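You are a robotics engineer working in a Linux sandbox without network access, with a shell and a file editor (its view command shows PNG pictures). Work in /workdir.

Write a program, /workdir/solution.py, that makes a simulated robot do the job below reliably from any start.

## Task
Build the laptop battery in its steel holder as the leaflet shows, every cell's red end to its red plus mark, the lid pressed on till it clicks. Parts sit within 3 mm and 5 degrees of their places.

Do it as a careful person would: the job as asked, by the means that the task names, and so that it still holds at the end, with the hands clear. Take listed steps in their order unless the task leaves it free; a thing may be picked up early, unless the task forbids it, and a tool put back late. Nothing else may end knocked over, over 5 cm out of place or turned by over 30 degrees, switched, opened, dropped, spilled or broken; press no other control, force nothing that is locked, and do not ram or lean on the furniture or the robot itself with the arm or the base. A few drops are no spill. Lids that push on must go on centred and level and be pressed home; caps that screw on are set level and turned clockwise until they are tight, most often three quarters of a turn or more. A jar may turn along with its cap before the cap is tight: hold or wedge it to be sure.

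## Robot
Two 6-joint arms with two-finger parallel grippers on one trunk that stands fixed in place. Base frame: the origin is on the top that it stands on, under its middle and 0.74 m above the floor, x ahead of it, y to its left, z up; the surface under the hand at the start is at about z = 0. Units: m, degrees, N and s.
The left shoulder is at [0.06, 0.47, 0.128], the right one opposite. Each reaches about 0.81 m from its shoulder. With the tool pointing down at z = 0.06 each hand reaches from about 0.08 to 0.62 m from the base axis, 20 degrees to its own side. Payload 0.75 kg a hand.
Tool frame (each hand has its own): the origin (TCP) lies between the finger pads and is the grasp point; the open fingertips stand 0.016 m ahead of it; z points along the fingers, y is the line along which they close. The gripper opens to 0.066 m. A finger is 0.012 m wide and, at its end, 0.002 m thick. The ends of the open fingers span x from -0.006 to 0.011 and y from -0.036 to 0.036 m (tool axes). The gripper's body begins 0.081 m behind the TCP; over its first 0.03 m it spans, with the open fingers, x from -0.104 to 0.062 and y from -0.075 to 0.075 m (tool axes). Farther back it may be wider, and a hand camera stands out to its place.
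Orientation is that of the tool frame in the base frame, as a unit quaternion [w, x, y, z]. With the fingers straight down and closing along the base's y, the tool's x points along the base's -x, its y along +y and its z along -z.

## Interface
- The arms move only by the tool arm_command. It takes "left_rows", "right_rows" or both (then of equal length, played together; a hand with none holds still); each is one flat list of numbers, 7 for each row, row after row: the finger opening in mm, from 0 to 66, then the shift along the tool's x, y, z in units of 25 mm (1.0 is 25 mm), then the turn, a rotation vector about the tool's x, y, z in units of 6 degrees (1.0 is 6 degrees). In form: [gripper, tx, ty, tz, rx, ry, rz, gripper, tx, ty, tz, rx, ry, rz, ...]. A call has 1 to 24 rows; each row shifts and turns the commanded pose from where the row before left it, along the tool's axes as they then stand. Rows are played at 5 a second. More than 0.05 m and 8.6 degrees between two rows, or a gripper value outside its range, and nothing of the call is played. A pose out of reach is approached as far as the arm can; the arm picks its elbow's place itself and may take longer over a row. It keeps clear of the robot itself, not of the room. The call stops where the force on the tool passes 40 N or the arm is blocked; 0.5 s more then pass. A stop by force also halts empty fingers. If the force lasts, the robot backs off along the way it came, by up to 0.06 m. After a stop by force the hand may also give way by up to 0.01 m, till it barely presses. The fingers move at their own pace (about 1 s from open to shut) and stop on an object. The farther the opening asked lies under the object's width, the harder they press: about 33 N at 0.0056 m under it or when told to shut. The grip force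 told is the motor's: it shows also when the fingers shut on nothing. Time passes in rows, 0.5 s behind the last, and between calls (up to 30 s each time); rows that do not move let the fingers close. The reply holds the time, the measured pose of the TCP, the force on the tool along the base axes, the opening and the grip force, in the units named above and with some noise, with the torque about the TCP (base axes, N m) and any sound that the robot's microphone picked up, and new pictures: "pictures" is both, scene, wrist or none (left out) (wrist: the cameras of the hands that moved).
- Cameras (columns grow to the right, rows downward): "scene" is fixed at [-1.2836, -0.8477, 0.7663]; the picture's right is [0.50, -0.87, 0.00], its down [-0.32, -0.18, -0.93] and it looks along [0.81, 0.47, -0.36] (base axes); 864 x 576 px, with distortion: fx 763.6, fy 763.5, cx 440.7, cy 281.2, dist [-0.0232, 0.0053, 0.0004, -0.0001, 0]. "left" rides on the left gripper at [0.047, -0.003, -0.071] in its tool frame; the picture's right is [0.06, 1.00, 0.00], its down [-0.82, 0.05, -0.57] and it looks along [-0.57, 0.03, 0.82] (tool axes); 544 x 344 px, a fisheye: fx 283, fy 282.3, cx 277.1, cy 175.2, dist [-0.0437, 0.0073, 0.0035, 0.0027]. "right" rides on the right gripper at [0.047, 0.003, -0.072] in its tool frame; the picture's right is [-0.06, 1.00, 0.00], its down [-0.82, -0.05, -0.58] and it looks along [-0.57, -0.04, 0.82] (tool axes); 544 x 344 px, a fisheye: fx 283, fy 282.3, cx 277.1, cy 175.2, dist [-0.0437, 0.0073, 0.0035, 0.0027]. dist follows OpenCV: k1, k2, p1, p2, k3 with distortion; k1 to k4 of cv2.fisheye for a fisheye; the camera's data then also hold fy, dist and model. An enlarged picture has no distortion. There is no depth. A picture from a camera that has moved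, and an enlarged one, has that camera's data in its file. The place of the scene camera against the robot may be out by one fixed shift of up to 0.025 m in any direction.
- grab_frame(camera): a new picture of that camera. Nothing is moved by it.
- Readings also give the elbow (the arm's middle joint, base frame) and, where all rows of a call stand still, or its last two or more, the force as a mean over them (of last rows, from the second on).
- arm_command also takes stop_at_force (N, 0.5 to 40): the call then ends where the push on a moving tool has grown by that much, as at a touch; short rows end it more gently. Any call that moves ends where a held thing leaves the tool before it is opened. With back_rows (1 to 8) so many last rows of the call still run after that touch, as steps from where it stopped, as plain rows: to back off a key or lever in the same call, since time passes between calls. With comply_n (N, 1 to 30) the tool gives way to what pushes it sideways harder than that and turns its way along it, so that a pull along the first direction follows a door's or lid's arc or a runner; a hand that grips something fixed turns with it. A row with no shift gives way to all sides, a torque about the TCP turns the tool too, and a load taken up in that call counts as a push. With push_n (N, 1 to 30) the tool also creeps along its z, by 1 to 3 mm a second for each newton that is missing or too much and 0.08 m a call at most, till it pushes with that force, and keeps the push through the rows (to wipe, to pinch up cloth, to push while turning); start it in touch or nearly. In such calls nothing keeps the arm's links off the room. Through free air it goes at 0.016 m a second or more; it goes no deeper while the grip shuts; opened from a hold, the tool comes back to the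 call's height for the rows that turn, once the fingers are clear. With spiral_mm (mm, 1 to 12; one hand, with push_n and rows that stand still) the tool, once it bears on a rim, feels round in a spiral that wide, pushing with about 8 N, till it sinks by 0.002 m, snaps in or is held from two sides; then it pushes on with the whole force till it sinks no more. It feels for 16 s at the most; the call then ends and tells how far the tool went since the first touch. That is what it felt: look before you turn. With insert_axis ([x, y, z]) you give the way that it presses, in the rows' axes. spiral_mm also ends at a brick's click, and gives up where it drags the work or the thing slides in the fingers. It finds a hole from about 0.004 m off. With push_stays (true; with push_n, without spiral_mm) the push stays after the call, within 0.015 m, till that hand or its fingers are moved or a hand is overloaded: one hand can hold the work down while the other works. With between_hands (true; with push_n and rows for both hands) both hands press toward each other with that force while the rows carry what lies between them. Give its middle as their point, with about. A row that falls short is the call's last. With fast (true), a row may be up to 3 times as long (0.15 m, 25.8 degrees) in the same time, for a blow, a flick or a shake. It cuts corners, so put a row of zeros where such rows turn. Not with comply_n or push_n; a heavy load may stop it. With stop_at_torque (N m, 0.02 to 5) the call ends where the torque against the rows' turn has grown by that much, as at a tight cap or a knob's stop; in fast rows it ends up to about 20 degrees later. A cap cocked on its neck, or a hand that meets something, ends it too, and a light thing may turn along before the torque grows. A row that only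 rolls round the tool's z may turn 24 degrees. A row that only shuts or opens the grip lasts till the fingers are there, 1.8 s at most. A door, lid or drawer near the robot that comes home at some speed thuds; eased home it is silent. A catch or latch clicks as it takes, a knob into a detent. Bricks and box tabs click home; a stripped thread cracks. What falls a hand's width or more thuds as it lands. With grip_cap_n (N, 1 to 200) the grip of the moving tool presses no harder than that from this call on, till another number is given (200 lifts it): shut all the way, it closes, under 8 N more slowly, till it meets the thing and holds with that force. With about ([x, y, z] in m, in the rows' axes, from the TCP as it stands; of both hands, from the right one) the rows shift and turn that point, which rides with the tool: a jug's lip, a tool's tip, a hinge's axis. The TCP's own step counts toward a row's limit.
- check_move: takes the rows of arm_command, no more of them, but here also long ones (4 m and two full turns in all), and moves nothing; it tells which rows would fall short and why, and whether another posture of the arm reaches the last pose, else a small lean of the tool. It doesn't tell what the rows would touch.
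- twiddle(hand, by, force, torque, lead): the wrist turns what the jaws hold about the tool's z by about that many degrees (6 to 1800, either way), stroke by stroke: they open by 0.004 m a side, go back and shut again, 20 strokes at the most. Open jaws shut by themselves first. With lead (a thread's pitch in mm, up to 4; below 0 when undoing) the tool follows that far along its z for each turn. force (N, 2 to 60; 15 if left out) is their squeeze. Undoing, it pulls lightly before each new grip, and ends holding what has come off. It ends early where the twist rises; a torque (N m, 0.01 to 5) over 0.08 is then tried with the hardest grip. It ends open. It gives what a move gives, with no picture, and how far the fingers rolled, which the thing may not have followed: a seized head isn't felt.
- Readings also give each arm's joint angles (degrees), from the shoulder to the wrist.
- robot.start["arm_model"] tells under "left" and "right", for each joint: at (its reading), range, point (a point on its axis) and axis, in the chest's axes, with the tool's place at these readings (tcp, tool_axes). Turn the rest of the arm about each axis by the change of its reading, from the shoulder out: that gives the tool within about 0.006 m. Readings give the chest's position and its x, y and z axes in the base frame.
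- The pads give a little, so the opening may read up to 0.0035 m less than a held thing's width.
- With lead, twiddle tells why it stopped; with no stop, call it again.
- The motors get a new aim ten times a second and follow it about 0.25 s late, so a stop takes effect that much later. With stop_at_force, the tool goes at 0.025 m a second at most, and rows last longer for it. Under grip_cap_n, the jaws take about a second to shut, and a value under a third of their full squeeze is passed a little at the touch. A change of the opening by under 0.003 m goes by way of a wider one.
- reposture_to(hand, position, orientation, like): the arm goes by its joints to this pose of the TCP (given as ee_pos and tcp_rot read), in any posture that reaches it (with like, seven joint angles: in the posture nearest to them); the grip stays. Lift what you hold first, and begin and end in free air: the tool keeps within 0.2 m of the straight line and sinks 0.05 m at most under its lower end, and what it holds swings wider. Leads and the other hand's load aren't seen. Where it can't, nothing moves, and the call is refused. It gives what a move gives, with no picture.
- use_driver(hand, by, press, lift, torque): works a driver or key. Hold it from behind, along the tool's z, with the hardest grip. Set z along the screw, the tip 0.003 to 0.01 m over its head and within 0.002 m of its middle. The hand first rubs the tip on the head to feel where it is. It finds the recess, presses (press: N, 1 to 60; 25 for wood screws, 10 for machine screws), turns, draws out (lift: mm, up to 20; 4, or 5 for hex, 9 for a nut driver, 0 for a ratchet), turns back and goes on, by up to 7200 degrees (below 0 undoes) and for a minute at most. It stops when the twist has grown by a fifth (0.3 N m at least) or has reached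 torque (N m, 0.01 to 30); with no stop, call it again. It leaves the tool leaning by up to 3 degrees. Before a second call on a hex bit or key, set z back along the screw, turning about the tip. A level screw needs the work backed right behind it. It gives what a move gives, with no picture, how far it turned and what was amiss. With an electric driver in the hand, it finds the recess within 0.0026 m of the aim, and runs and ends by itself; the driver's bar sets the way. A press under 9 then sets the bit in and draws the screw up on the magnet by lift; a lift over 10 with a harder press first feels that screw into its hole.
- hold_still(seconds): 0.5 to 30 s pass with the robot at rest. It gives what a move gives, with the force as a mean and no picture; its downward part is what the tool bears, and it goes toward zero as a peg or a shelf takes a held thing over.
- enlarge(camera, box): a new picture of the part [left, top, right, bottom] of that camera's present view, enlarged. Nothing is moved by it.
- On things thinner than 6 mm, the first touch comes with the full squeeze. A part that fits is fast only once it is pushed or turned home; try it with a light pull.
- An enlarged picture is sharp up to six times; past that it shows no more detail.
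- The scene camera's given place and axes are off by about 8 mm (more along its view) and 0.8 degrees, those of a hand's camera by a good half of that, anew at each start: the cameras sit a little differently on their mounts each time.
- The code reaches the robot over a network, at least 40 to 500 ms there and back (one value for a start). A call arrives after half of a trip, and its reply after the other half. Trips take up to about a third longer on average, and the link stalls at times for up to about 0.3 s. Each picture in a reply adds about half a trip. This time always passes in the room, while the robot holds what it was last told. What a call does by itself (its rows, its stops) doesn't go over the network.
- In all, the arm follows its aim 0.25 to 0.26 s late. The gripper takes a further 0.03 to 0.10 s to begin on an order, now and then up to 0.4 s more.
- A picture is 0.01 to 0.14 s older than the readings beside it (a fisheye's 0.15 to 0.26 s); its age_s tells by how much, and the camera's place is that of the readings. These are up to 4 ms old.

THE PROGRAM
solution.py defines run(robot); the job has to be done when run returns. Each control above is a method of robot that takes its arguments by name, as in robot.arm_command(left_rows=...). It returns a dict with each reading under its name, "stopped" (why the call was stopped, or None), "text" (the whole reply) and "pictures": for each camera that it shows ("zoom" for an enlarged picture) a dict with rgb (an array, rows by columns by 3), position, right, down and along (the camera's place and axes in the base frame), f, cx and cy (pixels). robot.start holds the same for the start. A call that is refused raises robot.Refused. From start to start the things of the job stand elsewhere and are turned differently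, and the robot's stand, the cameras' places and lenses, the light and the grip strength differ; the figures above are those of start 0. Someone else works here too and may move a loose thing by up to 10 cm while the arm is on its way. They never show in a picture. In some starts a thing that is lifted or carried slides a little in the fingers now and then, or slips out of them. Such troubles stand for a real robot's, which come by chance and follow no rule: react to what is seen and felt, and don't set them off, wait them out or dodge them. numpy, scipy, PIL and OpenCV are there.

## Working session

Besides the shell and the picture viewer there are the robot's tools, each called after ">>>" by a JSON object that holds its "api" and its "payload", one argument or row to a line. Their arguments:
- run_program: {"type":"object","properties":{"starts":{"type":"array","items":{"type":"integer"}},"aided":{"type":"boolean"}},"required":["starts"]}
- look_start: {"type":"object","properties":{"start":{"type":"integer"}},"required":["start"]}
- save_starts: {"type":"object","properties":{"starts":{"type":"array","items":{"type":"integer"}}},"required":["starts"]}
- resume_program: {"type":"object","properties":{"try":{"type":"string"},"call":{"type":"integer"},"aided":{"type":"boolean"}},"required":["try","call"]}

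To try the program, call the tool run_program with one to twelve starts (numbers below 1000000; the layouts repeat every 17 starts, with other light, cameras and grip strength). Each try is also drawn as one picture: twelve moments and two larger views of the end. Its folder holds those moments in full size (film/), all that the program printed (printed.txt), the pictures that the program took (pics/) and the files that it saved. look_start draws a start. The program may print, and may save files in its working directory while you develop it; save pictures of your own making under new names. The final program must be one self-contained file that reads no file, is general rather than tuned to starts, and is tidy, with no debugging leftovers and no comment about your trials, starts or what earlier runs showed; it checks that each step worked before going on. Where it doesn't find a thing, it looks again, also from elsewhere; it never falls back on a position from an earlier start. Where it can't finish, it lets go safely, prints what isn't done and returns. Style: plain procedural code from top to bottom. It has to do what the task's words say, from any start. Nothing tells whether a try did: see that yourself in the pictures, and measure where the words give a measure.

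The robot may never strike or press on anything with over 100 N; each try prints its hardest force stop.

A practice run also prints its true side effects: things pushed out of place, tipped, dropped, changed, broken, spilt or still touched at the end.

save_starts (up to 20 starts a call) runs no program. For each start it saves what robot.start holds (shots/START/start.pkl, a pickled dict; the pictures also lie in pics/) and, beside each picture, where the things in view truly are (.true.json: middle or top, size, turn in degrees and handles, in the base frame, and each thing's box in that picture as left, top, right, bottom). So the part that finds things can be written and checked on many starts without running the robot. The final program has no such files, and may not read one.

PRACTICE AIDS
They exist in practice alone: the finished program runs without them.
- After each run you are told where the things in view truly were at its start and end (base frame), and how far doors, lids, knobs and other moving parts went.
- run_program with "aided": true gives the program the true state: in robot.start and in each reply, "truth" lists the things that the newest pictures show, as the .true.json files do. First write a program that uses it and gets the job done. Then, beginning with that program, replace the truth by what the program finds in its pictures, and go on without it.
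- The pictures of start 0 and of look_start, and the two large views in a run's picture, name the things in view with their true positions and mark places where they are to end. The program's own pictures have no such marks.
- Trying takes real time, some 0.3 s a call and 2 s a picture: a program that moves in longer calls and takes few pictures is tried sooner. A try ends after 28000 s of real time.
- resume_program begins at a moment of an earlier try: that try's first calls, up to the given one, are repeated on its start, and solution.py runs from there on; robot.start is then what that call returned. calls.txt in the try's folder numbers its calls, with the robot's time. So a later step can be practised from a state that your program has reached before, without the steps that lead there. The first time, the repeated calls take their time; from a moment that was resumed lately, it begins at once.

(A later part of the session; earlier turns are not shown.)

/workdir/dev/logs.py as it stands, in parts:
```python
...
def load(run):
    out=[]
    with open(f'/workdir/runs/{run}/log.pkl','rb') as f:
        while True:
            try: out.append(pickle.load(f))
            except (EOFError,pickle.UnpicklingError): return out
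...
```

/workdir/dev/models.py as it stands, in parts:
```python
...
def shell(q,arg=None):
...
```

>>> {"api": "run_program", "payload": {
  "starts": [0,2,3,5,7,10,9],
  "aided": true
}}

```text
start 0: the program ran to its end; ended at 382 s after 187 calls; force stops 0; side effects: none; picture: runs/013_start0/film.png
truly, at the start (base frame, m): steel battery holder middle [0.151, 0.02, 0.009], turned -74.0 degrees; lower battery shell middle [-0.009, -0.273, 0.006], turned -90.0 degrees; contact plate middle [0.189, -0.157, 0.014], turned -95.0 degrees; contact plate middle [0.186, -0.197, 0.014], turned -95.0 degrees; protection board middle [0.181, -0.285, 0.013], turned -95.0 degrees; lithium cell middle [0.052, 0.328, 0.014], turned -8.0 degrees; lithium cell middle [0.045, 0.279, 0.014], turned 172.0 degrees; lithium cell middle [0.039, 0.229, 0.014], turned -8.0 degrees; lithium cell middle [0.151, 0.315, 0.014], turned -8.0 degrees; lithium cell middle [0.144, 0.265, 0.014], turned -8.0 degrees; lithium cell middle [0.138, 0.216, 0.014], turned 172.0 degrees; battery lid middle [0.076, -0.241, 0.007], turned -86.0 degrees; slotted parts rack middle [0.182, -0.245, 0.007], turned -95.0 degrees; leaflet middle [0.415, -0.091, 0.133], turned -102.0 degrees; cell rack middle [0.095, 0.272, 0.004], turned -98.0 degrees
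truly, at the end (base frame, m): steel battery holder middle [0.151, 0.02, 0.009], turned -74.0 degrees; lower battery shell middle [-0.009, -0.273, 0.006], turned -90.0 degrees; contact plate middle [0.189, -0.157, 0.014], turned -95.0 degrees; contact plate middle [0.186, -0.197, 0.014], turned -95.0 degrees; protection board middle [0.181, -0.285, 0.013], turned -95.0 degrees; lithium cell middle [0.052, 0.328, 0.014], turned -8.0 degrees; lithium cell middle [0.045, 0.279, 0.014], turned 172.0 degrees; lithium cell middle [0.039, 0.229, 0.014], turned -8.0 degrees; lithium cell middle [0.151, 0.315, 0.014], turned -8.0 degrees; lithium cell middle [0.144, 0.265, 0.014], turned -8.0 degrees; lithium cell middle [0.138, 0.216, 0.014], turned 172.0 degrees; battery lid middle [0.076, -0.241, 0.007], turned -86.0 degrees; slotted parts rack middle [0.182, -0.245, 0.007], turned -95.0 degrees; cell rack middle [0.095, 0.272, 0.004], turned -98.0 degrees; leaflet middle [0.415, -0.091, 0.133], turned -102.0 degrees

start 2: the program ran to its end; ended at 440 s after 187 calls; force stops 0; side effects: none; picture: runs/013_start2/film.png
truly, at the start (base frame, m): steel battery holder middle [0.138, 0.007, 0.009], turned -99.0 degrees; lower battery shell middle [-0.004, -0.28, 0.006], turned -93.0 degrees; contact plate middle [0.185, -0.191, 0.014], turned -88.0 degrees; contact plate middle [0.187, -0.231, 0.014], turned -88.0 degrees; protection board middle [0.193, -0.319, 0.013], turned -88.0 degrees; lithium cell middle [0.091, 0.339, 0.014], turned -6.0 degrees; lithium cell middle [0.085, 0.289, 0.014], turned 174.0 degrees; lithium cell middle [0.08, 0.239, 0.014], turned -6.0 degrees; lithium cell middle [0.19, 0.328, 0.014], turned -6.0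 degrees; lithium cell middle [0.185, 0.278, 0.014], turned -6.0 degrees; lithium cell middle [0.179, 0.228, 0.014], turned 174.0 degrees; battery lid middle [0.084, -0.275, 0.007], turned -89.0 degrees; leaflet middle [0.355, -0.067, 0.133], turned -87.0 degrees; slotted parts rack middle [0.189, -0.279, 0.007], turned -88.0 degrees; cell rack middle [0.135, 0.284, 0.004], turned -96.0 degrees
truly, at the end (base frame, m): steel battery holder middle [0.138, 0.007, 0.009], turned -99.0 degrees; lower battery shell middle [-0.004, -0.28, 0.006], turned -93.0 degrees; contact plate middle [0.185, -0.191, 0.014], turned -88.0 degrees; contact plate middle [0.187, -0.231, 0.014], turned -88.0 degrees; protection board middle [0.193, -0.319, 0.013], turned -88.0 degrees; lithium cell middle [0.091, 0.339, 0.014], turned -6.0 degrees; lithium cell middle [0.085, 0.289, 0.014], turned 174.0 degrees; lithium cell middle [0.08, 0.239, 0.014], turned -6.0 degrees; lithium cell middle [0.19, 0.328, 0.014], turned -6.0 degrees; lithium cell middle [0.185, 0.278, 0.014], turned -6.0 degrees; lithium cell middle [0.179, 0.228, 0.014], turned 174.0 degrees; battery lid middle [0.084, -0.275, 0.007], turned -89.0 degrees; leaflet middle [0.355, -0.067, 0.133], turned -87.0 degrees; cell rack middle [0.135, 0.284, 0.004], turned -96.0 degrees; slotted parts rack middle [0.189, -0.279, 0.007], turned -88.0 degrees

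start 3: the program ran to its end; ended at 115 s after 107 calls; force stops 0; side effects: none; picture: runs/013_start3/film.png
truly, at the start (base frame, m): steel battery holder middle [0.142, 0.008, 0.009], turned -76.0 degrees; lower battery shell middle [-0.023, -0.226, 0.006], turned -91.0 degrees; contact plate middle [0.217, -0.163, 0.014], turned -91.0 degrees; contact plate middle [0.217, -0.203, 0.014], turned -91.0 degrees; protection board middle [0.218, -0.291, 0.013], turned -91.0 degrees; lithium cell middle [0.085, 0.324, 0.014], turned -7.0 degrees; lithium cell middle [0.079, 0.274, 0.014], turned 173.0 degrees; lithium cell middle [0.074, 0.224, 0.014], turned -7.0 degrees; lithium cell middle [0.185, 0.312, 0.014], turned -7.0 degrees; lithium cell middle [0.179, 0.262, 0.014], turned -7.0 degrees; lithium cell middle [0.173, 0.213, 0.014], turned 173.0 degrees; battery lid middle [0.106, -0.284, 0.007], turned -96.0 degrees; slotted parts rack middle [0.216, -0.251, 0.007], turned -91.0 degrees; cell rack middle [0.129, 0.268, 0.004], turned -97.0 degrees; leaflet middle [0.387, -0.05, 0.133], turned -85.0 degrees
truly, at the end (base frame, m): steel battery holder middle [0.142, 0.008, 0.009], turned -76.0 degrees; lower battery shell middle [-0.023, -0.226, 0.006], turned -91.0 degrees; contact plate middle [0.217, -0.163, 0.014], turned -91.0 degrees; contact plate middle [0.217, -0.203, 0.014], turned -91.0 degrees; protection board middle [0.218, -0.291, 0.013], turned -91.0 degrees; lithium cell middle [0.085, 0.324, 0.014], turned -7.0 degrees; lithium cell middle [0.079, 0.274, 0.014], turned 173.0 degrees; lithium cell middle [0.074, 0.224, 0.014], turned -7.0 degrees; lithium cell middle [0.185, 0.312, 0.014], turned -7.0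 degrees; lithium cell middle [0.179, 0.262, 0.014], turned -7.0 degrees; lithium cell middle [0.173, 0.213, 0.014], turned 173.0 degrees; battery lid middle [0.106, -0.284, 0.007], turned -96.0 degrees; leaflet middle [0.387, -0.05, 0.133], turned -85.0 degrees; cell rack middle [0.129, 0.268, 0.004], turned -97.0 degrees; slotted parts rack middle [0.216, -0.251, 0.007], turned -91.0 degrees

start 5: the program ran to its end; ended at 117 s after 107 calls; force stops 0; side effects: none; picture: runs/013_start5/film.png
truly, at the start (base frame, m): steel battery holder middle [0.129, 0.031, 0.009], turned -89.0 degrees; lower battery shell middle [0.002, -0.3, 0.006], turned -89.0 degrees; contact plate middle [0.225, -0.195, 0.014], turned -99.0 degrees; contact plate middle [0.218, -0.235, 0.014], turned -99.0 degrees; protection board middle [0.207, -0.322, 0.013], turned -99.0 degrees; lithium cell middle [0.002, 0.343, 0.014], turned 1.0 degrees; lithium cell middle [0.003, 0.293, 0.014], turned -179.0 degrees; lithium cell middle [0.004, 0.243, 0.014], turned 1.0 degrees; lithium cell middle [0.102, 0.345, 0.014], turned 1.0 degrees; lithium cell middle [0.103, 0.295, 0.014], turned 1.0 degrees; lithium cell middle [0.104, 0.245, 0.014], turned -179.0 degrees; battery lid middle [0.112, -0.256, 0.007], turned -89.0 degrees; slotted parts rack middle [0.211, -0.282, 0.007], turned -99.0 degrees; cell rack middle [0.053, 0.294, 0.004], turned -89.0 degrees
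truly, at the end (base frame, m): steel battery holder middle [0.129, 0.031, 0.009], turned -89.0 degrees; lower battery shell middle [0.002, -0.3, 0.006], turned -89.0 degrees; contact plate middle [0.225, -0.195, 0.014], turned -99.0 degrees; protection board middle [0.207, -0.322, 0.013], turned -99.0 degrees; lithium cell middle [0.002, 0.343, 0.014], turned 1.0 degrees; lithium cell middle [0.003, 0.293, 0.014], turned -179.0 degrees; lithium cell middle [0.004, 0.243, 0.014], turned 1.0 degrees; lithium cell middle [0.102, 0.345, 0.014], turned 1.0 degrees; lithium cell middle [0.103, 0.295, 0.014], turned 1.0 degrees; lithium cell middle [0.104, 0.245, 0.014], turned -179.0 degrees; battery lid middle [0.112, -0.256, 0.007], turned -89.0 degrees; leaflet middle [0.381, -0.01, 0.133], turned -87.0 degrees; cell rack middle [0.053, 0.294, 0.004], turned -89.0 degrees; slotted parts rack middle [0.211, -0.282, 0.007], turned -99.0 degrees

start 7: the program ran to its end; ended at 183 s after 107 calls; force stops 0; side effects: none; picture: runs/013_start7/film.png
truly, at the start (base frame, m): steel battery holder middle [0.147, 0.021, 0.009], turned -71.0 degrees; lower battery shell middle [0.0, -0.171, 0.006], turned -92.0 degrees; contact plate middle [0.209, -0.161, 0.014], turned -85.0 degrees; contact plate middle [0.212, -0.201, 0.014], turned -85.0 degrees; protection board middle [0.222, -0.288, 0.013], turned -85.0 degrees; lithium cell middle [0.115, 0.313, 0.014], turned 5.0 degrees; lithium cell middle [0.119, 0.263, 0.014], turned -175.0 degrees; lithium cell middle [0.123, 0.214, 0.014], turned 5.0 degrees; lithium cell middle [0.215, 0.322, 0.014], turned 5.0 degrees; lithium cell middle [0.219, 0.272, 0.014], turned 5.0 degrees; lithium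 cell middle [0.223, 0.222, 0.014], turned -175.0 degrees; battery lid middle [0.125, -0.26, 0.007], turned -90.0 degrees; leaflet middle [0.411, -0.115, 0.133], turned -78.0 degrees; slotted parts rack middle [0.216, -0.249, 0.007], turned -85.0 degrees; cell rack middle [0.169, 0.268, 0.004], turned -85.0 degrees
truly, at the end (base frame, m): steel battery holder middle [0.147, 0.021, 0.009], turned -71.0 degrees; lower battery shell middle [0.0, -0.171, 0.006], turned -92.0 degrees; contact plate middle [0.212, -0.201, 0.014], turned -85.0 degrees; protection board middle [0.222, -0.288, 0.013], turned -85.0 degrees; lithium cell middle [0.115, 0.313, 0.014], turned 5.0 degrees; lithium cell middle [0.119, 0.263, 0.014], turned -175.0 degrees; lithium cell middle [0.123, 0.214, 0.014], turned 5.0 degrees; lithium cell middle [0.215, 0.322, 0.014], turned 5.0 degrees; lithium cell middle [0.219, 0.272, 0.014], turned 5.0 degrees; lithium cell middle [0.223, 0.222, 0.014], turned -175.0 degrees; battery lid middle [0.125, -0.26, 0.007], turned -90.0 degrees; cell rack middle [0.169, 0.268, 0.004], turned -85.0 degrees; slotted parts rack middle [0.216, -0.249, 0.007], turned -85.0 degrees; leaflet middle [0.411, -0.115, 0.133], turned -78.0 degrees

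start 10: the program ran to its end; ended at 424 s after 187 calls; force stops 0; side effects: none; picture: runs/013_start10/film.png
truly, at the start (base frame, m): steel battery holder middle [0.157, 0.023, 0.009], turned -81.0 degrees; lower battery shell middle [-0.008, -0.247, 0.006], turned -101.0 degrees; contact plate middle [0.296, -0.18, 0.014], turned -89.0 degrees; contact plate middle [0.296, -0.22, 0.014], turned -89.0 degrees; protection board middle [0.3, -0.308, 0.013], turned -89.0 degrees; lithium cell middle [0.056, 0.313, 0.014], turned -2.0 degrees; lithium cell middle [0.054, 0.263, 0.014], turned 178.0 degrees; lithium cell middle [0.052, 0.213, 0.014], turned -2.0 degrees; lithium cell middle [0.156, 0.31, 0.014], turned -2.0 degrees; lithium cell middle [0.154, 0.26, 0.014], turned -2.0 degrees; lithium cell middle [0.152, 0.21, 0.014], turned 178.0 degrees; battery lid middle [0.162, -0.28, 0.007], turned -108.0 degrees; leaflet middle [0.398, 0.121, 0.133], turned -100.0 degrees; slotted parts rack middle [0.297, -0.268, 0.007], turned -89.0 degrees; cell rack middle [0.104, 0.262, 0.004], turned -92.0 degrees
truly, at the end (base frame, m): steel battery holder middle [0.157, 0.023, 0.009], turned -81.0 degrees; lower battery shell middle [-0.008, -0.247, 0.006], turned -101.0 degrees; contact plate middle [0.296, -0.18, 0.014], turned -89.0 degrees; contact plate middle [0.296, -0.22, 0.014], turned -89.0 degrees; protection board middle [0.3, -0.308, 0.013], turned -89.0 degrees; lithium cell middle [0.056, 0.313, 0.014], turned -2.0 degrees; lithium cell middle [0.054, 0.263, 0.014], turned 178.0 degrees; lithium cell middle [0.052, 0.213, 0.014], turned -2.0 degrees; lithium cell middle [0.156, 0.31, 0.014], turned -2.0 degrees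; lithium cell middle [0.154, 0.26, 0.014], turned -2.0 degrees; lithium cell middle [0.152, 0.21, 0.014], turned 178.0 degrees; battery lid middle [0.162, -0.28, 0.007], turned -108.0 degrees; cell rack middle [0.104, 0.262, 0.004], turned -92.0 degrees; leaflet middle [0.398, 0.121, 0.133], turned -100.0 degrees; slotted parts rack middle [0.297, -0.268, 0.007], turned -89.0 degrees

start 9: the program ran to its end; ended at 61 s after 172 calls; force stops 0; side effects: none; picture: runs/013_start9/film.png
truly, at the start (base frame, m): steel battery holder middle [0.165, -0.052, 0.009], turned 113.0 degrees; lower battery shell middle [0.25, 0.254, 0.006], turned 90.0 degrees; contact plate middle [0.004, 0.128, 0.014], turned 98.0 degrees; contact plate middle [-0.001, 0.168, 0.014], turned 98.0 degrees; protection board middle [-0.015, 0.255, 0.013], turned 98.0 degrees; lithium cell middle [0.179, -0.374, 0.014], turned 166.0 degrees; lithium cell middle [0.191, -0.325, 0.014], turned -14.0 degrees; lithium cell middle [0.203, -0.277, 0.014], turned 166.0 degrees; lithium cell middle [0.082, -0.35, 0.014], turned 166.0 degrees; lithium cell middle [0.094, -0.301, 0.014], turned 166.0 degrees; lithium cell middle [0.106, -0.253, 0.014], turned -14.0 degrees; battery lid middle [0.1, 0.246, 0.007], turned 83.0 degrees; cell rack middle [0.142, -0.313, 0.004], turned 76.0 degrees
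truly, at the end (base frame, m): steel battery holder middle [0.165, -0.052, 0.009], turned 113.0 degrees; lower battery shell middle [0.25, 0.254, 0.006], turned 90.0 degrees; contact plate middle [0.004, 0.128, 0.014], turned 98.0 degrees; contact plate middle [-0.001, 0.168, 0.014], turned 98.0 degrees; protection board middle [-0.015, 0.255, 0.013], turned 98.0 degrees; lithium cell middle [0.179, -0.374, 0.014], turned 166.0 degrees; lithium cell middle [0.191, -0.325, 0.014], turned -14.0 degrees; lithium cell middle [0.203, -0.277, 0.014], turned 166.0 degrees; lithium cell middle [0.082, -0.35, 0.014], turned 166.0 degrees; lithium cell middle [0.094, -0.301, 0.014], turned 166.0 degrees; lithium cell middle [0.106, -0.253, 0.014], turned -14.0 degrees; battery lid middle [0.1, 0.246, 0.007], turned 83.0 degrees; slotted parts rack middle [-0.007, 0.215, 0.007], turned 98.0 degrees; cell rack middle [0.142, -0.313, 0.004], turned 76.0 degrees; leaflet middle [-0.175, -0.047, 0.133], turned 89.0 degrees
```

```bash
cd /workdir/dev && python3 -c "
from sv3 import *
out=pickle.load(open('../runs/013_start9/chk.pkl','rb')); D={}
for x,y,p,ro,t in out: D.setdefault((x,y),{})[p]=ro if 'short' not in t else 99
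for k,v in D.items(): print(k,v)
print(out[0][-1]); print(out[20][-1])
for s in (0,2,3,5,7,10):
    V,L=pickle.load(open(f'../runs/013_start{s}/servo.pkl','rb')); E=np.reshape(L,(8,10,3)); print(V); print(np.sqrt((E**2).mean(0)).T)
" | cut -c1-360
```

```text
(2, 343) {-45: 16, -30: 16, -15: 24, 0: 24, 15: 32, 30: 32, 45: 99}
(102, 345) {-45: 40, -30: 32, -15: 24, 0: 16, 15: 16, 30: 16, 45: 8}
(60, 345) {-45: 99, -30: 40, -15: 32, 0: 32, 15: 24, 30: 24, 45: 24}
(105, 336) {-45: 99, -30: 40, -15: 24, 0: 16, 15: 8, 30: 0, 45: 0}
(82, 350) {-45: 40, -30: 32, -15: 24, 0: 24, 15: 32, 30: 32, 45: 40}
(179, 374) {-45: 40, -30: 32, -15: 24, 0: 16, 15: 0, 30: 0, 45: 0}
left hand would fall short: row 2 (row 2: the arm would meet the robot's body; short by 0.024 m and 0.0 degrees; no clear posture reaches the last pose from here; it does with the tool turned by [7.0, 11.0, 8.0] degrees about the base axes)
left hand would fall short: row 2 (row 2: the arm would meet the robot's body; short by 0.03 m and 0.0 degrees; no clear posture reaches the last pose from here; it does with the tool turned by [26.0, 3.0, -14.0] degrees about the base axes)
0
[[1.12 0.94 0.9  0.93 0.98 1.06 1.05 1.06 0.91 0.8 ]
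 [2.54 1.11 0.61 0.64 1.32 1.46 1.41 1.11 0.63 0.79]
 [0.65 2.03 2.43 2.85 2.56 2.23 1.62 1.14 0.96 1.08]]
1
[[1.32 0.95 0.69 0.46 0.25 0.24 0.32 0.35 0.33 0.28]
 [1.08 1.05 0.81 0.7  0.48 0.64 0.65 0.43 0.8  0.63]
 [1.48 1.34 0.89 0.45 0.27 0.3  0.38 0.72 0.34 0.19]]
2
[[ 1.16  0.82  0.68  0.66  0.72  0.78  0.77  0.71  0.75  0.7 ]
 [ 2.47  2.08  1.11  0.63  0.58  0.4   0.4   0.55  0.25  0.23]
 [21.14 18.46 16.34 14.42 12.58 11.45 10.57  8.93  7.19  5.48]]
3
[[ 0.8   0.57  0.83  0.4   0.34  0.46  0.28  0.25  0.49  0.33]
 [ 2.08  1.82  0.81  0.78  0.73  0.67  0.57  0.34  0.48  0.42]
 [21.24 19.8  17.77 15.84 14.71 12.18 10.35  8.96  6.92  5.04]]
4
[[0.91 0.61 0.51 0.67 0.55 0.46 0.5  0.57 0.51 0.59]
 [2.07 1.15 0.64 0.88 1.02 0.75 0.85 1.06 0.96 0.77]
 [1.32 0.5  0.6  0.72 1.08 1.22 1.35 1.43 1.32 1.27]]
5
[[0.96 0.84 0.73 0.6  0.49 0.45 0.42 0.29 0.22 0.22]
 [2.38 1.63 1.22 0.91 0.76 0.63 0.66 0.43 0.46 0.38]
 [1.56 1.27 0.99 0.73 0.68 0.66 0.49 0.35 0.39 0.22]]
```

```bash
mkdir -p /workdir/src && cd /workdir/src && cat > a_geometry.py <<'E'
"""Build the six-cell laptop battery in its steel holder, guided by the two hand cameras.

Lengths are in mm and angles in degrees. A pose is a 4 x 4 matrix in the base frame. A thing's x
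points to the battery's plus end, its y to the rear and its z up. A hand's origin lies between the
ends of its fingers; its z points up the fingers, and its x is the way its camera looks.
"""
import cv2
import numpy as np
from numpy.linalg import inv, norm
from scipy.ndimage import gaussian_filter1d
from scipy.spatial import ConvexHull
from scipy.spatial.transform import Rotation


# ---------------------------------------------------------------- poses

def pose(x=0.0, y=0.0, z=0.0, yaw=0.0, pitch=0.0, roll=0.0):
    out = np.eye(4)
    out[:3, :3] = Rotation.from_euler("ZYX", [yaw, pitch, roll], degrees=True).as_matrix()
    out[:3, 3] = x, y, z
    return out


def from_twist(twist):
    out = np.eye(4)
    out[:3, :3] = Rotation.from_rotvec(twist[3:], degrees=True).as_matrix()
    out[:3, 3] = twist[:3]
    return out


def to_twist(frame):
    return np.r_[frame[:3, 3], Rotation.from_matrix(frame[:3, :3]).as_rotvec(degrees=True)]


def moved(frame, points):
    return np.asarray(points, float) @ frame[:3, :3].T + frame[:3, 3]


def put_at(frame, point):
    return pose(*(point - frame[:3, 3])) @ frame


def yaw_of(frame):
    return np.degrees(np.arctan2(frame[1, 0], frame[0, 0]))


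def unit(vectors):
    return vectors / (norm(vectors, axis=-1, keepdims=True) + 1e-12)


# ---------------------------------------------------------------- shapes of the things

def solid(points, tint):
    """A convex body of one colour, with its faces and the edges between them."""
    points = np.array(points, float)
    hull = ConvexHull(points)
    ends, sides = [], []
    for i, neighbours in enumerate(hull.neighbors):
        for k, j in enumerate(neighbours):
            if i < j and hull.equations[i, :3] @ hull.equations[j, :3] < 0.9999:
                ends.append(np.delete(hull.simplices[i], k))
                sides.append(hull.equations[[i, j]])
    middle = points.mean(0)
    return {"points": points, "ends": np.array(ends), "sides": np.array(sides), "tint": tint, "middle": middle,
            "radius": norm(points - middle, axis=1).max(), "planes": np.unique(hull.equations.round(6), axis=0)}


def corners(xs, ys, zs):
    return [(x, y, z) for x in xs for y in ys for z in zs]


def box(xs, ys, zs, tint):
    return solid(corners(xs, ys, zs), tint)


def rod(xs, radius, tint):
    angles = np.radians(np.arange(0, 360, 12))
    return solid([(x, radius * np.cos(a), radius * np.sin(a)) for x in xs for a in angles], tint)


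def holder_shape():
    shape = [box((-125, 125), (-48, 48), (0, 12), "steel"), box((-100, 100), (-46.8, -35.85), (12, 12.1), "yellow")]
    bar = [(0, 12), (0, 16.4), (1.8, 18.2), (4.5, 18.2), (4.5, 12)]
    for a in (-1, 1):
        for b in (-1, 1):
            shape.append(solid([(a * (107.45 + d), b * y, z) for d, z in bar for y in (12.2, 28.45)], "blue"))
            shape.append(solid([(a * x, b * (28.35 + d), z) for d, z in bar for x in (91.8, 111.95)], "blue"))
    return shape


def shell_shape():
    shape = [box((-107, 107), (-27.6, 27.6), (0, 1.8), "black"), box((-105, 105), (15.7, 18), (1.8, 10.5), "black"),
             box((-105, 105), (-6.3, -3.8), (1.8, 10.5), "black"), box((-105.5, 105.5), (21.15, 25.7), (1.8, 9.1), "white")]
    wall = [(0, 0), (0, 11.6), (0.5, 12.1), (1.5, 12.1), (1.5, 0)]
    for a in (-1, 1):
        shape.append(solid([(x, a * (27.65 - d), z) for d, z in wall for x in (-106.5, 106.5)], "black"))
        shape.append(solid([(a * (107 - d), y, z) for d, z in wall for y in (-27.15, 27.15)], "black"))
        shape.append(box((a * 57.5, a * 105.5), (18, 21.15), (1.8, 9.1), "white"))
        shape += [box((a * PITCH / 2 + b * 2, a * PITCH / 2 + b * 3.3), (-26, 16), (1.8, 8), "black") for b in (-1, 1)]
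    for x in (-PITCH, 0, PITCH):
        for y in (REAR_ROW, FRONT_ROW):
            shape += [box((x + 16.36, x + 30.92), (y - 6.4, y + 6.4), (1.8, 1.85), "red"),
                      box((x + 18.9, x + 28.27), (y - 0.2, y + 1.8), (1.8, 1.87), "white"),
                      box((x + 22.55, x + 24.6), (y - 3.94, y + 5.54), (1.8, 1.87), "white"),
                      box((x - 27, x - 22.65), (y + 0.74, y + 2.8), (1.8, 1.87), "white")]
    return shape


def fingertips(opening):
    return [solid(corners((-5, 5), (a * (opening / 2 - 0.15), a * (opening / 2 + 1.45)), (0,))
                  + corners((-9, 14), (a * (opening / 2 + 2.4), a * (opening / 2 + 14.35)), (24,)), "black") for a in (-1, 1)]


def fingers(opening):
    """Somewhat more than what the fingers hide from their camera."""
    shape, y = [], opening / 2 - 0.2
    for a in (-1, 1):
        shape.append(solid(corners((-5.4, 5.4), (a * (y - 0.3), a * (y + 2)), (0,))
                           + corners((-16.5, 28.5), (a * (y + 5), a * (y + 36)), (56,)), "hidden"))
        shape.append(box((-16.5, 22.5), (a * (y + 8), a * (y + 45)), (41, 76), "hidden"))
    return shape


PITCH, REAR_ROW, FRONT_ROW = 72.38, 6.02, -16.12
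SHAPES = {
    "holder": holder_shape(),
    "shell": shell_shape(),
    "rack": [box((-105, 105), (-30, 30), (0, 5), "tan"), box((-19, 99), (-4, 4), (5, 13), "tan"),
             box((-92.7, -83.7), (-24, 24), (5, 13), "tan"), box((-52.7, -43.7), (-24, 24), (5, 13), "tan")],
    "plate": [box((-1.76, 1.76), (-19.7, 19.7), (0, 17), "ivory")],
    "board": [box((-55, 55), (-0.8, 0.8), (0, 16), "olive"), box((-9.8, 9.8), (0.8, 5.3), (9, 16.4), "blue")],
    "cell": [rod((-32.3, 21), 9.1, "green"), rod((21, 31.5), 9.1, "red")],
    "lid": [solid(corners((-109, 109), (-29.5, 29.5), (0, 13.7)) + corners((-108.7, 108.7), (-29.2, 29.2), (14,)), "black"),
            box((-34, 22.4), (-5.2, 4.6), (14, 14.1), "white")],
}

# The mix of red, green and blue that rises on entering a body of each tint.
CONTRAST = {"red": (1, -0.5, -0.5), "green": (-0.8, 1, -0.2), "blue": (-1, 0, 1), "yellow": (0.5, 0.5, -1), "tan": (1, 0, -1),
            "black": (-0.33, -0.33, -0.33), "white": (0, 0.5, 0.5), "ivory": (-0.5, 0, 1), "olive": (-0.7, 0.2, -0.2)}

# Where the parts stand in the parts rack, and where they belong in the shell, in the leaflet's order.
RACKED = {"plate 1": pose(-88.2, 0, 5), "plate 2": pose(-48.2, 0, 5), "board": pose(40, 0.2, 5)}
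SEATS = {"plate 1": pose(-PITCH / 2, -5, 1.8), "plate 2": pose(PITCH / 2, -5, 1.8), "board": pose(0, 19.15, 1.8),
         "cell 1": pose(PITCH, REAR_ROW, 10.9), "cell 2": pose(0, REAR_ROW, 10.9), "cell 3": pose(-PITCH, REAR_ROW, 10.9),
         "cell 4": pose(PITCH, FRONT_ROW, 10.9), "cell 5": pose(0, FRONT_ROW, 10.9), "cell 6": pose(-PITCH, FRONT_ROW, 10.9),
         "lid": pose(0, 0, 8)}


def kind(name):
    return name.split()[0]


E
cat > b_vision.py <<'E'
# ---------------------------------------------------------------- pictures

def project(picture, points):
    if picture.get("model") != "fisheye":
        return picture["f"] * points[:, :2] / np.maximum(points[:, 2:], 1e-3) + (picture["cx"], picture["cy"])
    radius = norm(points[:, :2], axis=1, keepdims=True) + 1e-9
    angle = np.arctan2(radius, points[:, 2:])
    bent = angle * np.polyval([*picture["dist"][::-1], 1], angle ** 2)
    return points[:, :2] * bent / radius * (picture["f"], picture["fy"]) + (picture["cx"] - 0.5, picture["cy"] - 0.5)


def rays(picture, pixels):
    if picture.get("model") != "fisheye":
        return unit(np.c_[(pixels - (picture["cx"], picture["cy"])) / picture["f"], np.ones(len(pixels))])
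    flat = (pixels - (picture["cx"] - 0.5, picture["cy"] - 0.5)) / (picture["f"], picture["fy"])
    angle = bent = norm(flat, axis=1, keepdims=True)
    for _ in range(8):
        angle = bent / np.polyval([*picture["dist"][::-1], 1], angle ** 2)
    return np.c_[unit(flat) * np.sin(angle), np.cos(angle)]


def sample(image, pixels):
    pixels = pixels.astype(np.float32)
    return cv2.remap(image.astype(np.float32), pixels[..., 0], pixels[..., 1], cv2.INTER_LINEAR, borderMode=cv2.BORDER_REPLICATE)


def in_picture(picture, pixels):
    return np.all((pixels > 4) & (pixels < np.array(picture["rgb"].shape[1::-1]) - 5), axis=-1)


def cast(scene, directions):
    """Distance and tint of what each ray meets first; the scene lists (pose before the camera, shape)."""
    depth, tint = np.full(len(directions), np.inf), np.full(len(directions), "", "U8")
    for frame, shape in scene:
        eye, ways = inv(frame)[:3, 3], directions @ frame[:3, :3]
        for body in shape:
            toward = body["middle"] - eye
            near = np.flatnonzero(toward @ toward - (ways @ toward) ** 2 < body["radius"] ** 2)
            if len(near):
                slope = ways[near] @ body["planes"][:, :3].T + 1e-12
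                reach = -(body["planes"] @ np.r_[eye, 1]) / slope
                enter, leave = np.where(slope < 0, reach, -np.inf).max(1), np.where(slope > 0, reach, np.inf).min(1)
                hit = (enter < leave) & (enter > 0) & (enter < depth[near])
                depth[near[hit]], tint[near[hit]] = enter[hit], body["tint"]
    return depth, tint


def outline(picture, frame, model, others):
    """Points of the model's visible colour borders, with their inward direction in the picture and their contrast."""
    found = [np.zeros((0, 12))]
    tints = []
    for place, shape in model:
        eye = inv(frame @ place)[:, 3]
        for body in shape:
            if body["tint"] in CONTRAST:
                facing = body["sides"] @ eye > 0
                for a, b in body["points"][body["ends"][facing[:, 0] != facing[:, 1]]]:
                    count = int(min(150, picture["f"] * norm(unit(a - eye[:3]) - unit(b - eye[:3])) / 5 + 0.7))
                    a, b, middle = moved(place, [a, b, body["middle"]])
                    points = a + np.outer((np.arange(count) + 0.5) / max(count, 1), b - a)
                    found.append(np.c_[points, np.tile(np.r_[b - a, middle, CONTRAST[body["tint"]]], (count, 1))])
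                    tints += [body["tint"]] * count
    found = np.vstack(found)
    seen = moved(frame, found[:, :3])
    keep = in_picture(picture, project(picture, seen)) & (seen[:, 2] > 10)
    points, along, middle, contrast = np.hsplit(found[keep], 4)
    seen, tints = seen[keep], np.array(tints, "U8")[keep]
    pixels = project(picture, seen)
    inward = unit(project(picture, moved(frame, points + 1e-3 * along)) - pixels) @ [[0, 1], [-1, 0]]
    inward *= np.sign(np.sum((project(picture, moved(frame, points + 1e-3 * (middle - points))) - pixels) * inward, 1))[:, None]
    scene = [(frame @ place, shape) for place, shape in model] + others
    depth, met = cast(scene, rays(picture, np.vstack([pixels, pixels + 1.5 * inward, pixels - 1.5 * inward])))
    _, inside, outside = np.split(met, 3)
    keep = (depth[:len(seen)] > norm(seen, axis=1) - 0.5) & (inside == tints) & (outside != tints) & (outside != "hidden")
    return {"picture": picture, "points": points[keep], "pixels": pixels[keep], "inward": inward[keep], "contrast": contrast[keep]}


def find_edges(border, reach):
    """Adds where the picture shows each point of the border, within reach pixels, and how clearly."""
    steps = np.arange(-reach - 3, reach + 3.01, 0.5)
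    line = border["pixels"][:, None] + steps[:, None] * border["inward"][:, None]
    beside = (border["inward"] @ [[0, 1], [-1, 0]])[:, None]
    colours = sum(sample(border["picture"]["rgb"], line + side * beside) for side in (-1.5, 0, 1.5)) / 3
    rise = 2 * gaussian_filter1d(np.sum(colours * border["contrast"][:, None], 2), 1.6, order=1, mode="nearest")
    before, here, after, steps = rise[:, 5:-7], rise[:, 6:-6], rise[:, 7:-5], steps[6:-6]
    peaks = np.where((here >= before) & (here > after), here, 0)
    best = np.arange(len(here)), np.argmax(peaks * np.exp(-0.5 * (steps / (0.8 * reach)) ** 2), 1)
    fine = 0.25 * (after - before)[best] / np.maximum((2 * here - before - after)[best], 1e-6)
    shift = np.where(peaks[best] > 0, steps[best[1]] + fine, 0)
    border.update(edges=border["pixels"] + shift[:, None] * border["inward"], clear=np.clip((peaks[best] - 1) / 3, 0, 1),
                  reach=np.full(len(shift), reach))


def fit(views, model, placed, doubt, guess, reaches):
    """Finds the numbers x for which the model, at placed(view, x) before the camera, lies on the pictures' edges.

    doubt is how far from zero each number is likely to be. Also gives the share of the outline that was found.
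    """
    x, stiffness, share = np.array(guess, float), np.diag(np.array(doubt, float) ** -2), 0.0
    for reach in reaches:
        borders = [(view, outline(picture, placed(view, x), model, view["others"])) for view in views for picture in view["pictures"]]
        borders = [(view, border) for view, border in borders if len(border["points"]) > 5]
        if not borders:
            return x, 0.0
        for view, border in borders:
            zoom = border["picture"]["f"] / view["pictures"][0]["f"]
            find_edges(border, max(3, round(reach * zoom ** (1 if reach > 3 else 0.5))))
        clear, scale = (np.concatenate([border[key] for _, border in borders]) for key in ("clear", "reach"))
        for width in (1, 0.7, 0.5, 0.35, 0.25, 0.25):
            misses = misfit(borders, placed, x)
            slopes = np.transpose([(misfit(borders, placed, x + step) - misses) / 1e-3 for step in 1e-3 * np.eye(len(x))])
            weights = clear / (1 + (misses / (width * scale)) ** 2) ** 2 / 4
            x -= np.linalg.solve(slopes.T @ (weights[:, None] * slopes) + stiffness, slopes.T @ (weights * misses) + stiffness @ x)
        share = np.mean((clear > 0.2) & (np.abs(misfit(borders, placed, x)) < 0.4 * scale))
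    return x, share


def misfit(borders, placed, x):
    return np.concatenate([np.sum((project(b["picture"], moved(placed(view, x), b["points"])) - b["edges"]) * b["inward"], 1)
                           for view, b in borders])


def scan(view, model, frame, spans, step):
    """The twist, on a grid of that step within the spans, at which the model's outline shows the most contrast."""
    picture = view["pictures"][0]
    border = outline(picture, frame, model, view["others"])
    if len(border["points"]) <= 5:
        return np.zeros(6)
    points, inward, contrast = (border[key][::1 + len(border[key]) // 250] for key in ("points", "inward", "contrast"))
    steps = [step] * 3 + [np.degrees(step / norm(points, axis=1).max())] * 3
    axes = [size * np.arange(-int(span / size), int(span / size) + 1) for span, size in zip(spans, steps)]
    shifts, image = np.array(corners(*axes[:3])), cv2.GaussianBlur(picture["rgb"].astype(np.float32), (0, 0), 1.2)
    twists, scores = [], []
    for turn in corners(*axes[3:]):
        cloud = moved(from_twist((0, 0, 0) + turn), points) + shifts[:, None]
        pixels = project(picture, moved(frame, cloud.reshape(-1, 3))).reshape(len(shifts), -1, 2)
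        rise = np.sum((sample(image, pixels + 2 * inward) - sample(image, pixels - 2 * inward)) * contrast, 2)
        twists.append(np.c_[shifts, np.tile(turn, (len(shifts), 1))])
        scores.append(np.tanh(rise / 25).mean(1))
    return np.vstack(twists)[np.argmax(np.concatenate(scores) - 0.002 * norm(np.vstack(twists), axis=1))]


def tint_masks(rgb):
    """The pixels of each tint, judged against the grey of the table."""
    colours = cv2.GaussianBlur(rgb.astype(np.float32), (0, 0), 0.7) + 8
    red, blue, light = np.log(colours[..., 0] / colours[..., 1]), np.log(colours[..., 2] / colours[..., 1]), colours.mean(2)
    grey = (np.abs(red) < 0.2) & (np.abs(blue) < 0.2) & (light > 0.7 * np.percentile(light, 80))
    if grey.any():
        red, blue, light = red - np.median(red[grey]), blue - np.median(blue[grey]), light / np.median(light[grey])
    return {"red": (red > 0.35) & (blue > -0.3), "green": (red < -0.3) & (blue < 0.05), "blue": (blue > 0.2) & (red < -0.1),
            "yellow": (blue < -0.45) & (red > -0.05) & (red < 0.3), "tan": (blue > -0.45) & (blue < -0.13) & (red > 0.03) & (red < 0.3),
            "black": (light < 0.6) & (np.abs(red) < 0.3) & (np.abs(blue) < 0.3)}


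def match(views, shape, height, tints, middle, span, count):
    """The likeliest level poses of a shape, as (score, pose), in a map of the table made from the views."""
    step, rim = 2.5, 2.5 * round(max(norm(body["points"], axis=1).max() for body in shape) / 2.5 + 8)
    xs, ys = np.meshgrid(*(np.arange(m - span - rim, m + span + rim, step) for m in middle))
    maps, cover = np.zeros((len(tints),) + xs.shape, np.float32), np.full(xs.shape, 1e-6, np.float32)
    for view in views:
        picture = view["pictures"][0]
        points = moved(inv(view["camera"]), np.c_[xs.ravel(), ys.ravel(), np.full(xs.size, height)])
        pixels = project(picture, points)
        free = in_picture(picture, pixels) & (cast(view["others"], unit(points))[1] == "")
        weight = (free * ((view["camera"][2, 3] - height) / norm(points, axis=1)) ** 6).reshape(xs.shape)
        masks = tint_masks(picture["rgb"])
        maps += [weight * sample(masks[tint], pixels.reshape(xs.shape + (2,))) for tint in tints]
        cover += weight
    us, vs = np.meshgrid(*[np.arange(-rim, rim + 0.1, step)] * 2)
    plan = cast([(pose(z=-1e5), shape)], unit(np.c_[us.ravel(), vs.ravel(), np.full(us.size, -1e5)]))[1].reshape(us.shape)
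    yaws = np.arange(0, 360, 3)
    scores = np.zeros((len(yaws), len(xs) - len(us) + 1, xs.shape[1] - len(us) + 1), np.float32)
    for tint, seen in zip(tints, maps / cover):
        mask = (plan == tint).astype(np.float32)
        stencil = cv2.GaussianBlur(mask, (0, 0), 1.5) - 0.9 * cv2.GaussianBlur(mask, (0, 0), 5)
        stencil /= np.sum(stencil * mask)
        for k, yaw in enumerate(yaws):
            turned = cv2.warpAffine(stencil, cv2.getRotationMatrix2D((rim / step, rim / step), -float(yaw), 1), stencil.shape)
            scores[k] += np.log(np.clip(cv2.matchTemplate(seen, turned, cv2.TM_CCORR), 1e-3, None)) / len(tints)
    xs, ys = xs[:scores.shape[1], :scores.shape[2]] + rim, ys[:scores.shape[1], :scores.shape[2]] + rim
    found = []
    for _ in range(count):
        k, i, j = np.unravel_index(scores.argmax(), scores.shape)
        found.append((np.exp(scores[k, i, j]), pose(xs[i, j], ys[i, j], 0, yaws[k])))
        apart = np.abs(moved(inv(found[-1][1]), np.stack([xs, ys, 0 * xs], -1)))
        scores[:, (apart[..., 0] < rim) & (apart[..., 1] < rim / 4)] = -np.inf
    return found


E
cat > c_motion.py <<'E'
# ---------------------------------------------------------------- moving an arm

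UPPER_ARM, FOREARM, WRIST = 305.94, 300.0, 199.8
HAND = pose(2.5, 0, 16, pitch=180)  # the hand's frame in the tool's
STRAIGHT = pose(pitch=90)[:3, :3]  # the tool's axes when the wrist is not bent


def joints_at(arm, hand):
    tool = hand @ inv(HAND)
    x, y, z = wrist = tool[:3, 3] - WRIST * tool[:3, 2] - arm["shoulder"]
    elbow = np.arccos(np.clip((wrist @ wrist - UPPER_ARM ** 2 - FOREARM ** 2) / (2 * UPPER_ARM * FOREARM), -1, 1))
    lift = -np.arctan2(z, np.hypot(x, y)) - np.arctan2(FOREARM * np.sin(elbow), UPPER_ARM + FOREARM * np.cos(elbow))
    forearm = Rotation.from_euler("ZY", [np.arctan2(y, x), lift + elbow])
    bend = forearm.inv() * Rotation.from_matrix(tool[:3, :3] @ STRAIGHT.T)
    return np.degrees([np.arctan2(y, x), lift, elbow, *bend.as_euler("XYX")])


def hand_at(arm, joints):
    frame = pose(*arm["shoulder"], joints[0], joints[1]) @ pose(UPPER_ARM, pitch=joints[2]) @ pose(FOREARM)
    frame[:3, :3] = frame[:3, :3] @ Rotation.from_euler("XYX", joints[3:], degrees=True).as_matrix() @ STRAIGHT
    return frame @ pose(z=WRIST) @ HAND


def reading(arm, name):
    return np.array(arm["reply"][arm["side"] + "_" + name])


def read_pose(arm):
    """The hand's pose as the motors tell it."""
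    tool = pose(*1000 * reading(arm, "ee_pos"))
    tool[:3, :3] = Rotation.from_quat(np.roll(reading(arm, "tcp_rot"), -1)).as_matrix()
    return tool @ HAND


def hand_pose(arm):
    """The hand's pose with the joints' errors taken out."""
    return hand_at(arm, joints_at(arm, read_pose(arm)) + arm["errors"])


def rows_through(arm, goals, stride=25, turn=8):
    rows, tool = [], read_pose(arm) @ inv(HAND)
    for goal in goals:
        goal = hand_at(arm, joints_at(arm, goal) - arm["errors"]) @ inv(HAND)
        way = to_twist(inv(tool) @ goal)
        count = int(max(norm(way[:3]) / stride, norm(way[3:]) / turn)) + 1
        for k in range(count):
            shift = Rotation.from_rotvec(-way[3:] * k / count, degrees=True).apply(way[:3] / count)
            rows.append([arm["opening"], *shift / 25, *way[3:] / count / 6])
        tool = goal
    return rows


def play(arm, rows, **options):
    """Plays the rows and tells whether they ran to their end."""
    for first in range(0, len(rows), 24):
        flat = [float(value) for row in rows[first:first + 24] for value in row]
        arm["reply"] = arm["robot"].arm_command(**{arm["side"] + "_rows": flat}, **options)
        if arm["reply"]["stopped"]:
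            return False
    return True


def rest(arm, count):
    return [[arm["opening"], 0, 0, 0, 0, 0, 0]] * count


def go(arm, *goals, stride=25):
    return play(arm, rows_through(arm, goals, stride) + rest(arm, 1))


def set_opening(arm, opening):
    arm["opening"] = opening
    play(arm, rest(arm, 5))


def hub(arm):
    """A place on the arm's own side where the hand can turn freely, clear of the mast and the shoulder."""
    return pose(160, 220 * arm["sign"], 70, -90 * arm["sign"])


def route(arm, goal):
    """A way to the goal that stays above the things on the table and makes its large turns at the hub."""
    now, middle = hand_pose(arm), hub(arm)
    first, last = (pose(z=max(0, middle[2, 3] - end[2, 3])) @ end for end in (now, goal))
    turn = norm(to_twist(inv(now) @ goal)[3:])
    if norm(goal[:2, 3] - now[:2, 3]) < 130 and turn < 40:
        return [first, last, goal]
    return [first, put_at(now, middle[:3, 3])] + [middle] * int(turn > 120) + [put_at(goal, middle[:3, 3]), last, goal]


def travel(arm, goal):
    return go(arm, *route(arm, goal))


def in_reach(arm, goals):
    flat = [float(value) for row in rows_through(arm, goals, 1000, 90) for value in row]
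    return "short" not in arm["robot"].check_move(**{arm["side"] + "_rows": flat})["text"]


def park(arm):
    travel(arm, pose(220, 330 * arm["sign"], 180, -90 * arm["sign"]))


def glide(arm, goal, up=(0, 0, 1), guided=0.0, beyond=0.0, push=6.0):
    """Lowers the hand to the goal, or up to `beyond` past it, and gives the height above it at which it came to rest.

    Short even steps keep the joints sliding, and each makes up for part of the sideways error, except
    over the last `guided` mm, where the slot steers. It ends when the aim has run `push` mm into a stop.
    """
    up, heights, aims = np.array(up, float), [], [0.0]
    for _ in range(80):
        now = hand_pose(arm)
        error = goal[:3, 3] - now[:3, 3]
        height = -error @ up
        heights.append(height)
        lead = aims[-1] - (heights[0] - height)
        stalled = [aims[-1] - aim for aim, past in zip(aims, heights) if past - height < 0.7]
        if height < 0.4 - beyond or (max(stalled) > push and lead > push + 5):
            break
        step = np.clip(0.22 * height, 1.5, 6)
        across = unit(np.cross((0, 0, 1), now[:3, 3] - arm["shoulder"]))
        aside = (error + height * up) * (0.55 if height > guided else 0)
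        wrong = to_twist(goal @ inv(now))[3:]
        turn = np.degrees(np.cross(aside @ across * across, up) / (WRIST + 16))
        turn += 0.5 * (wrong @ up) * up * (height > guided)
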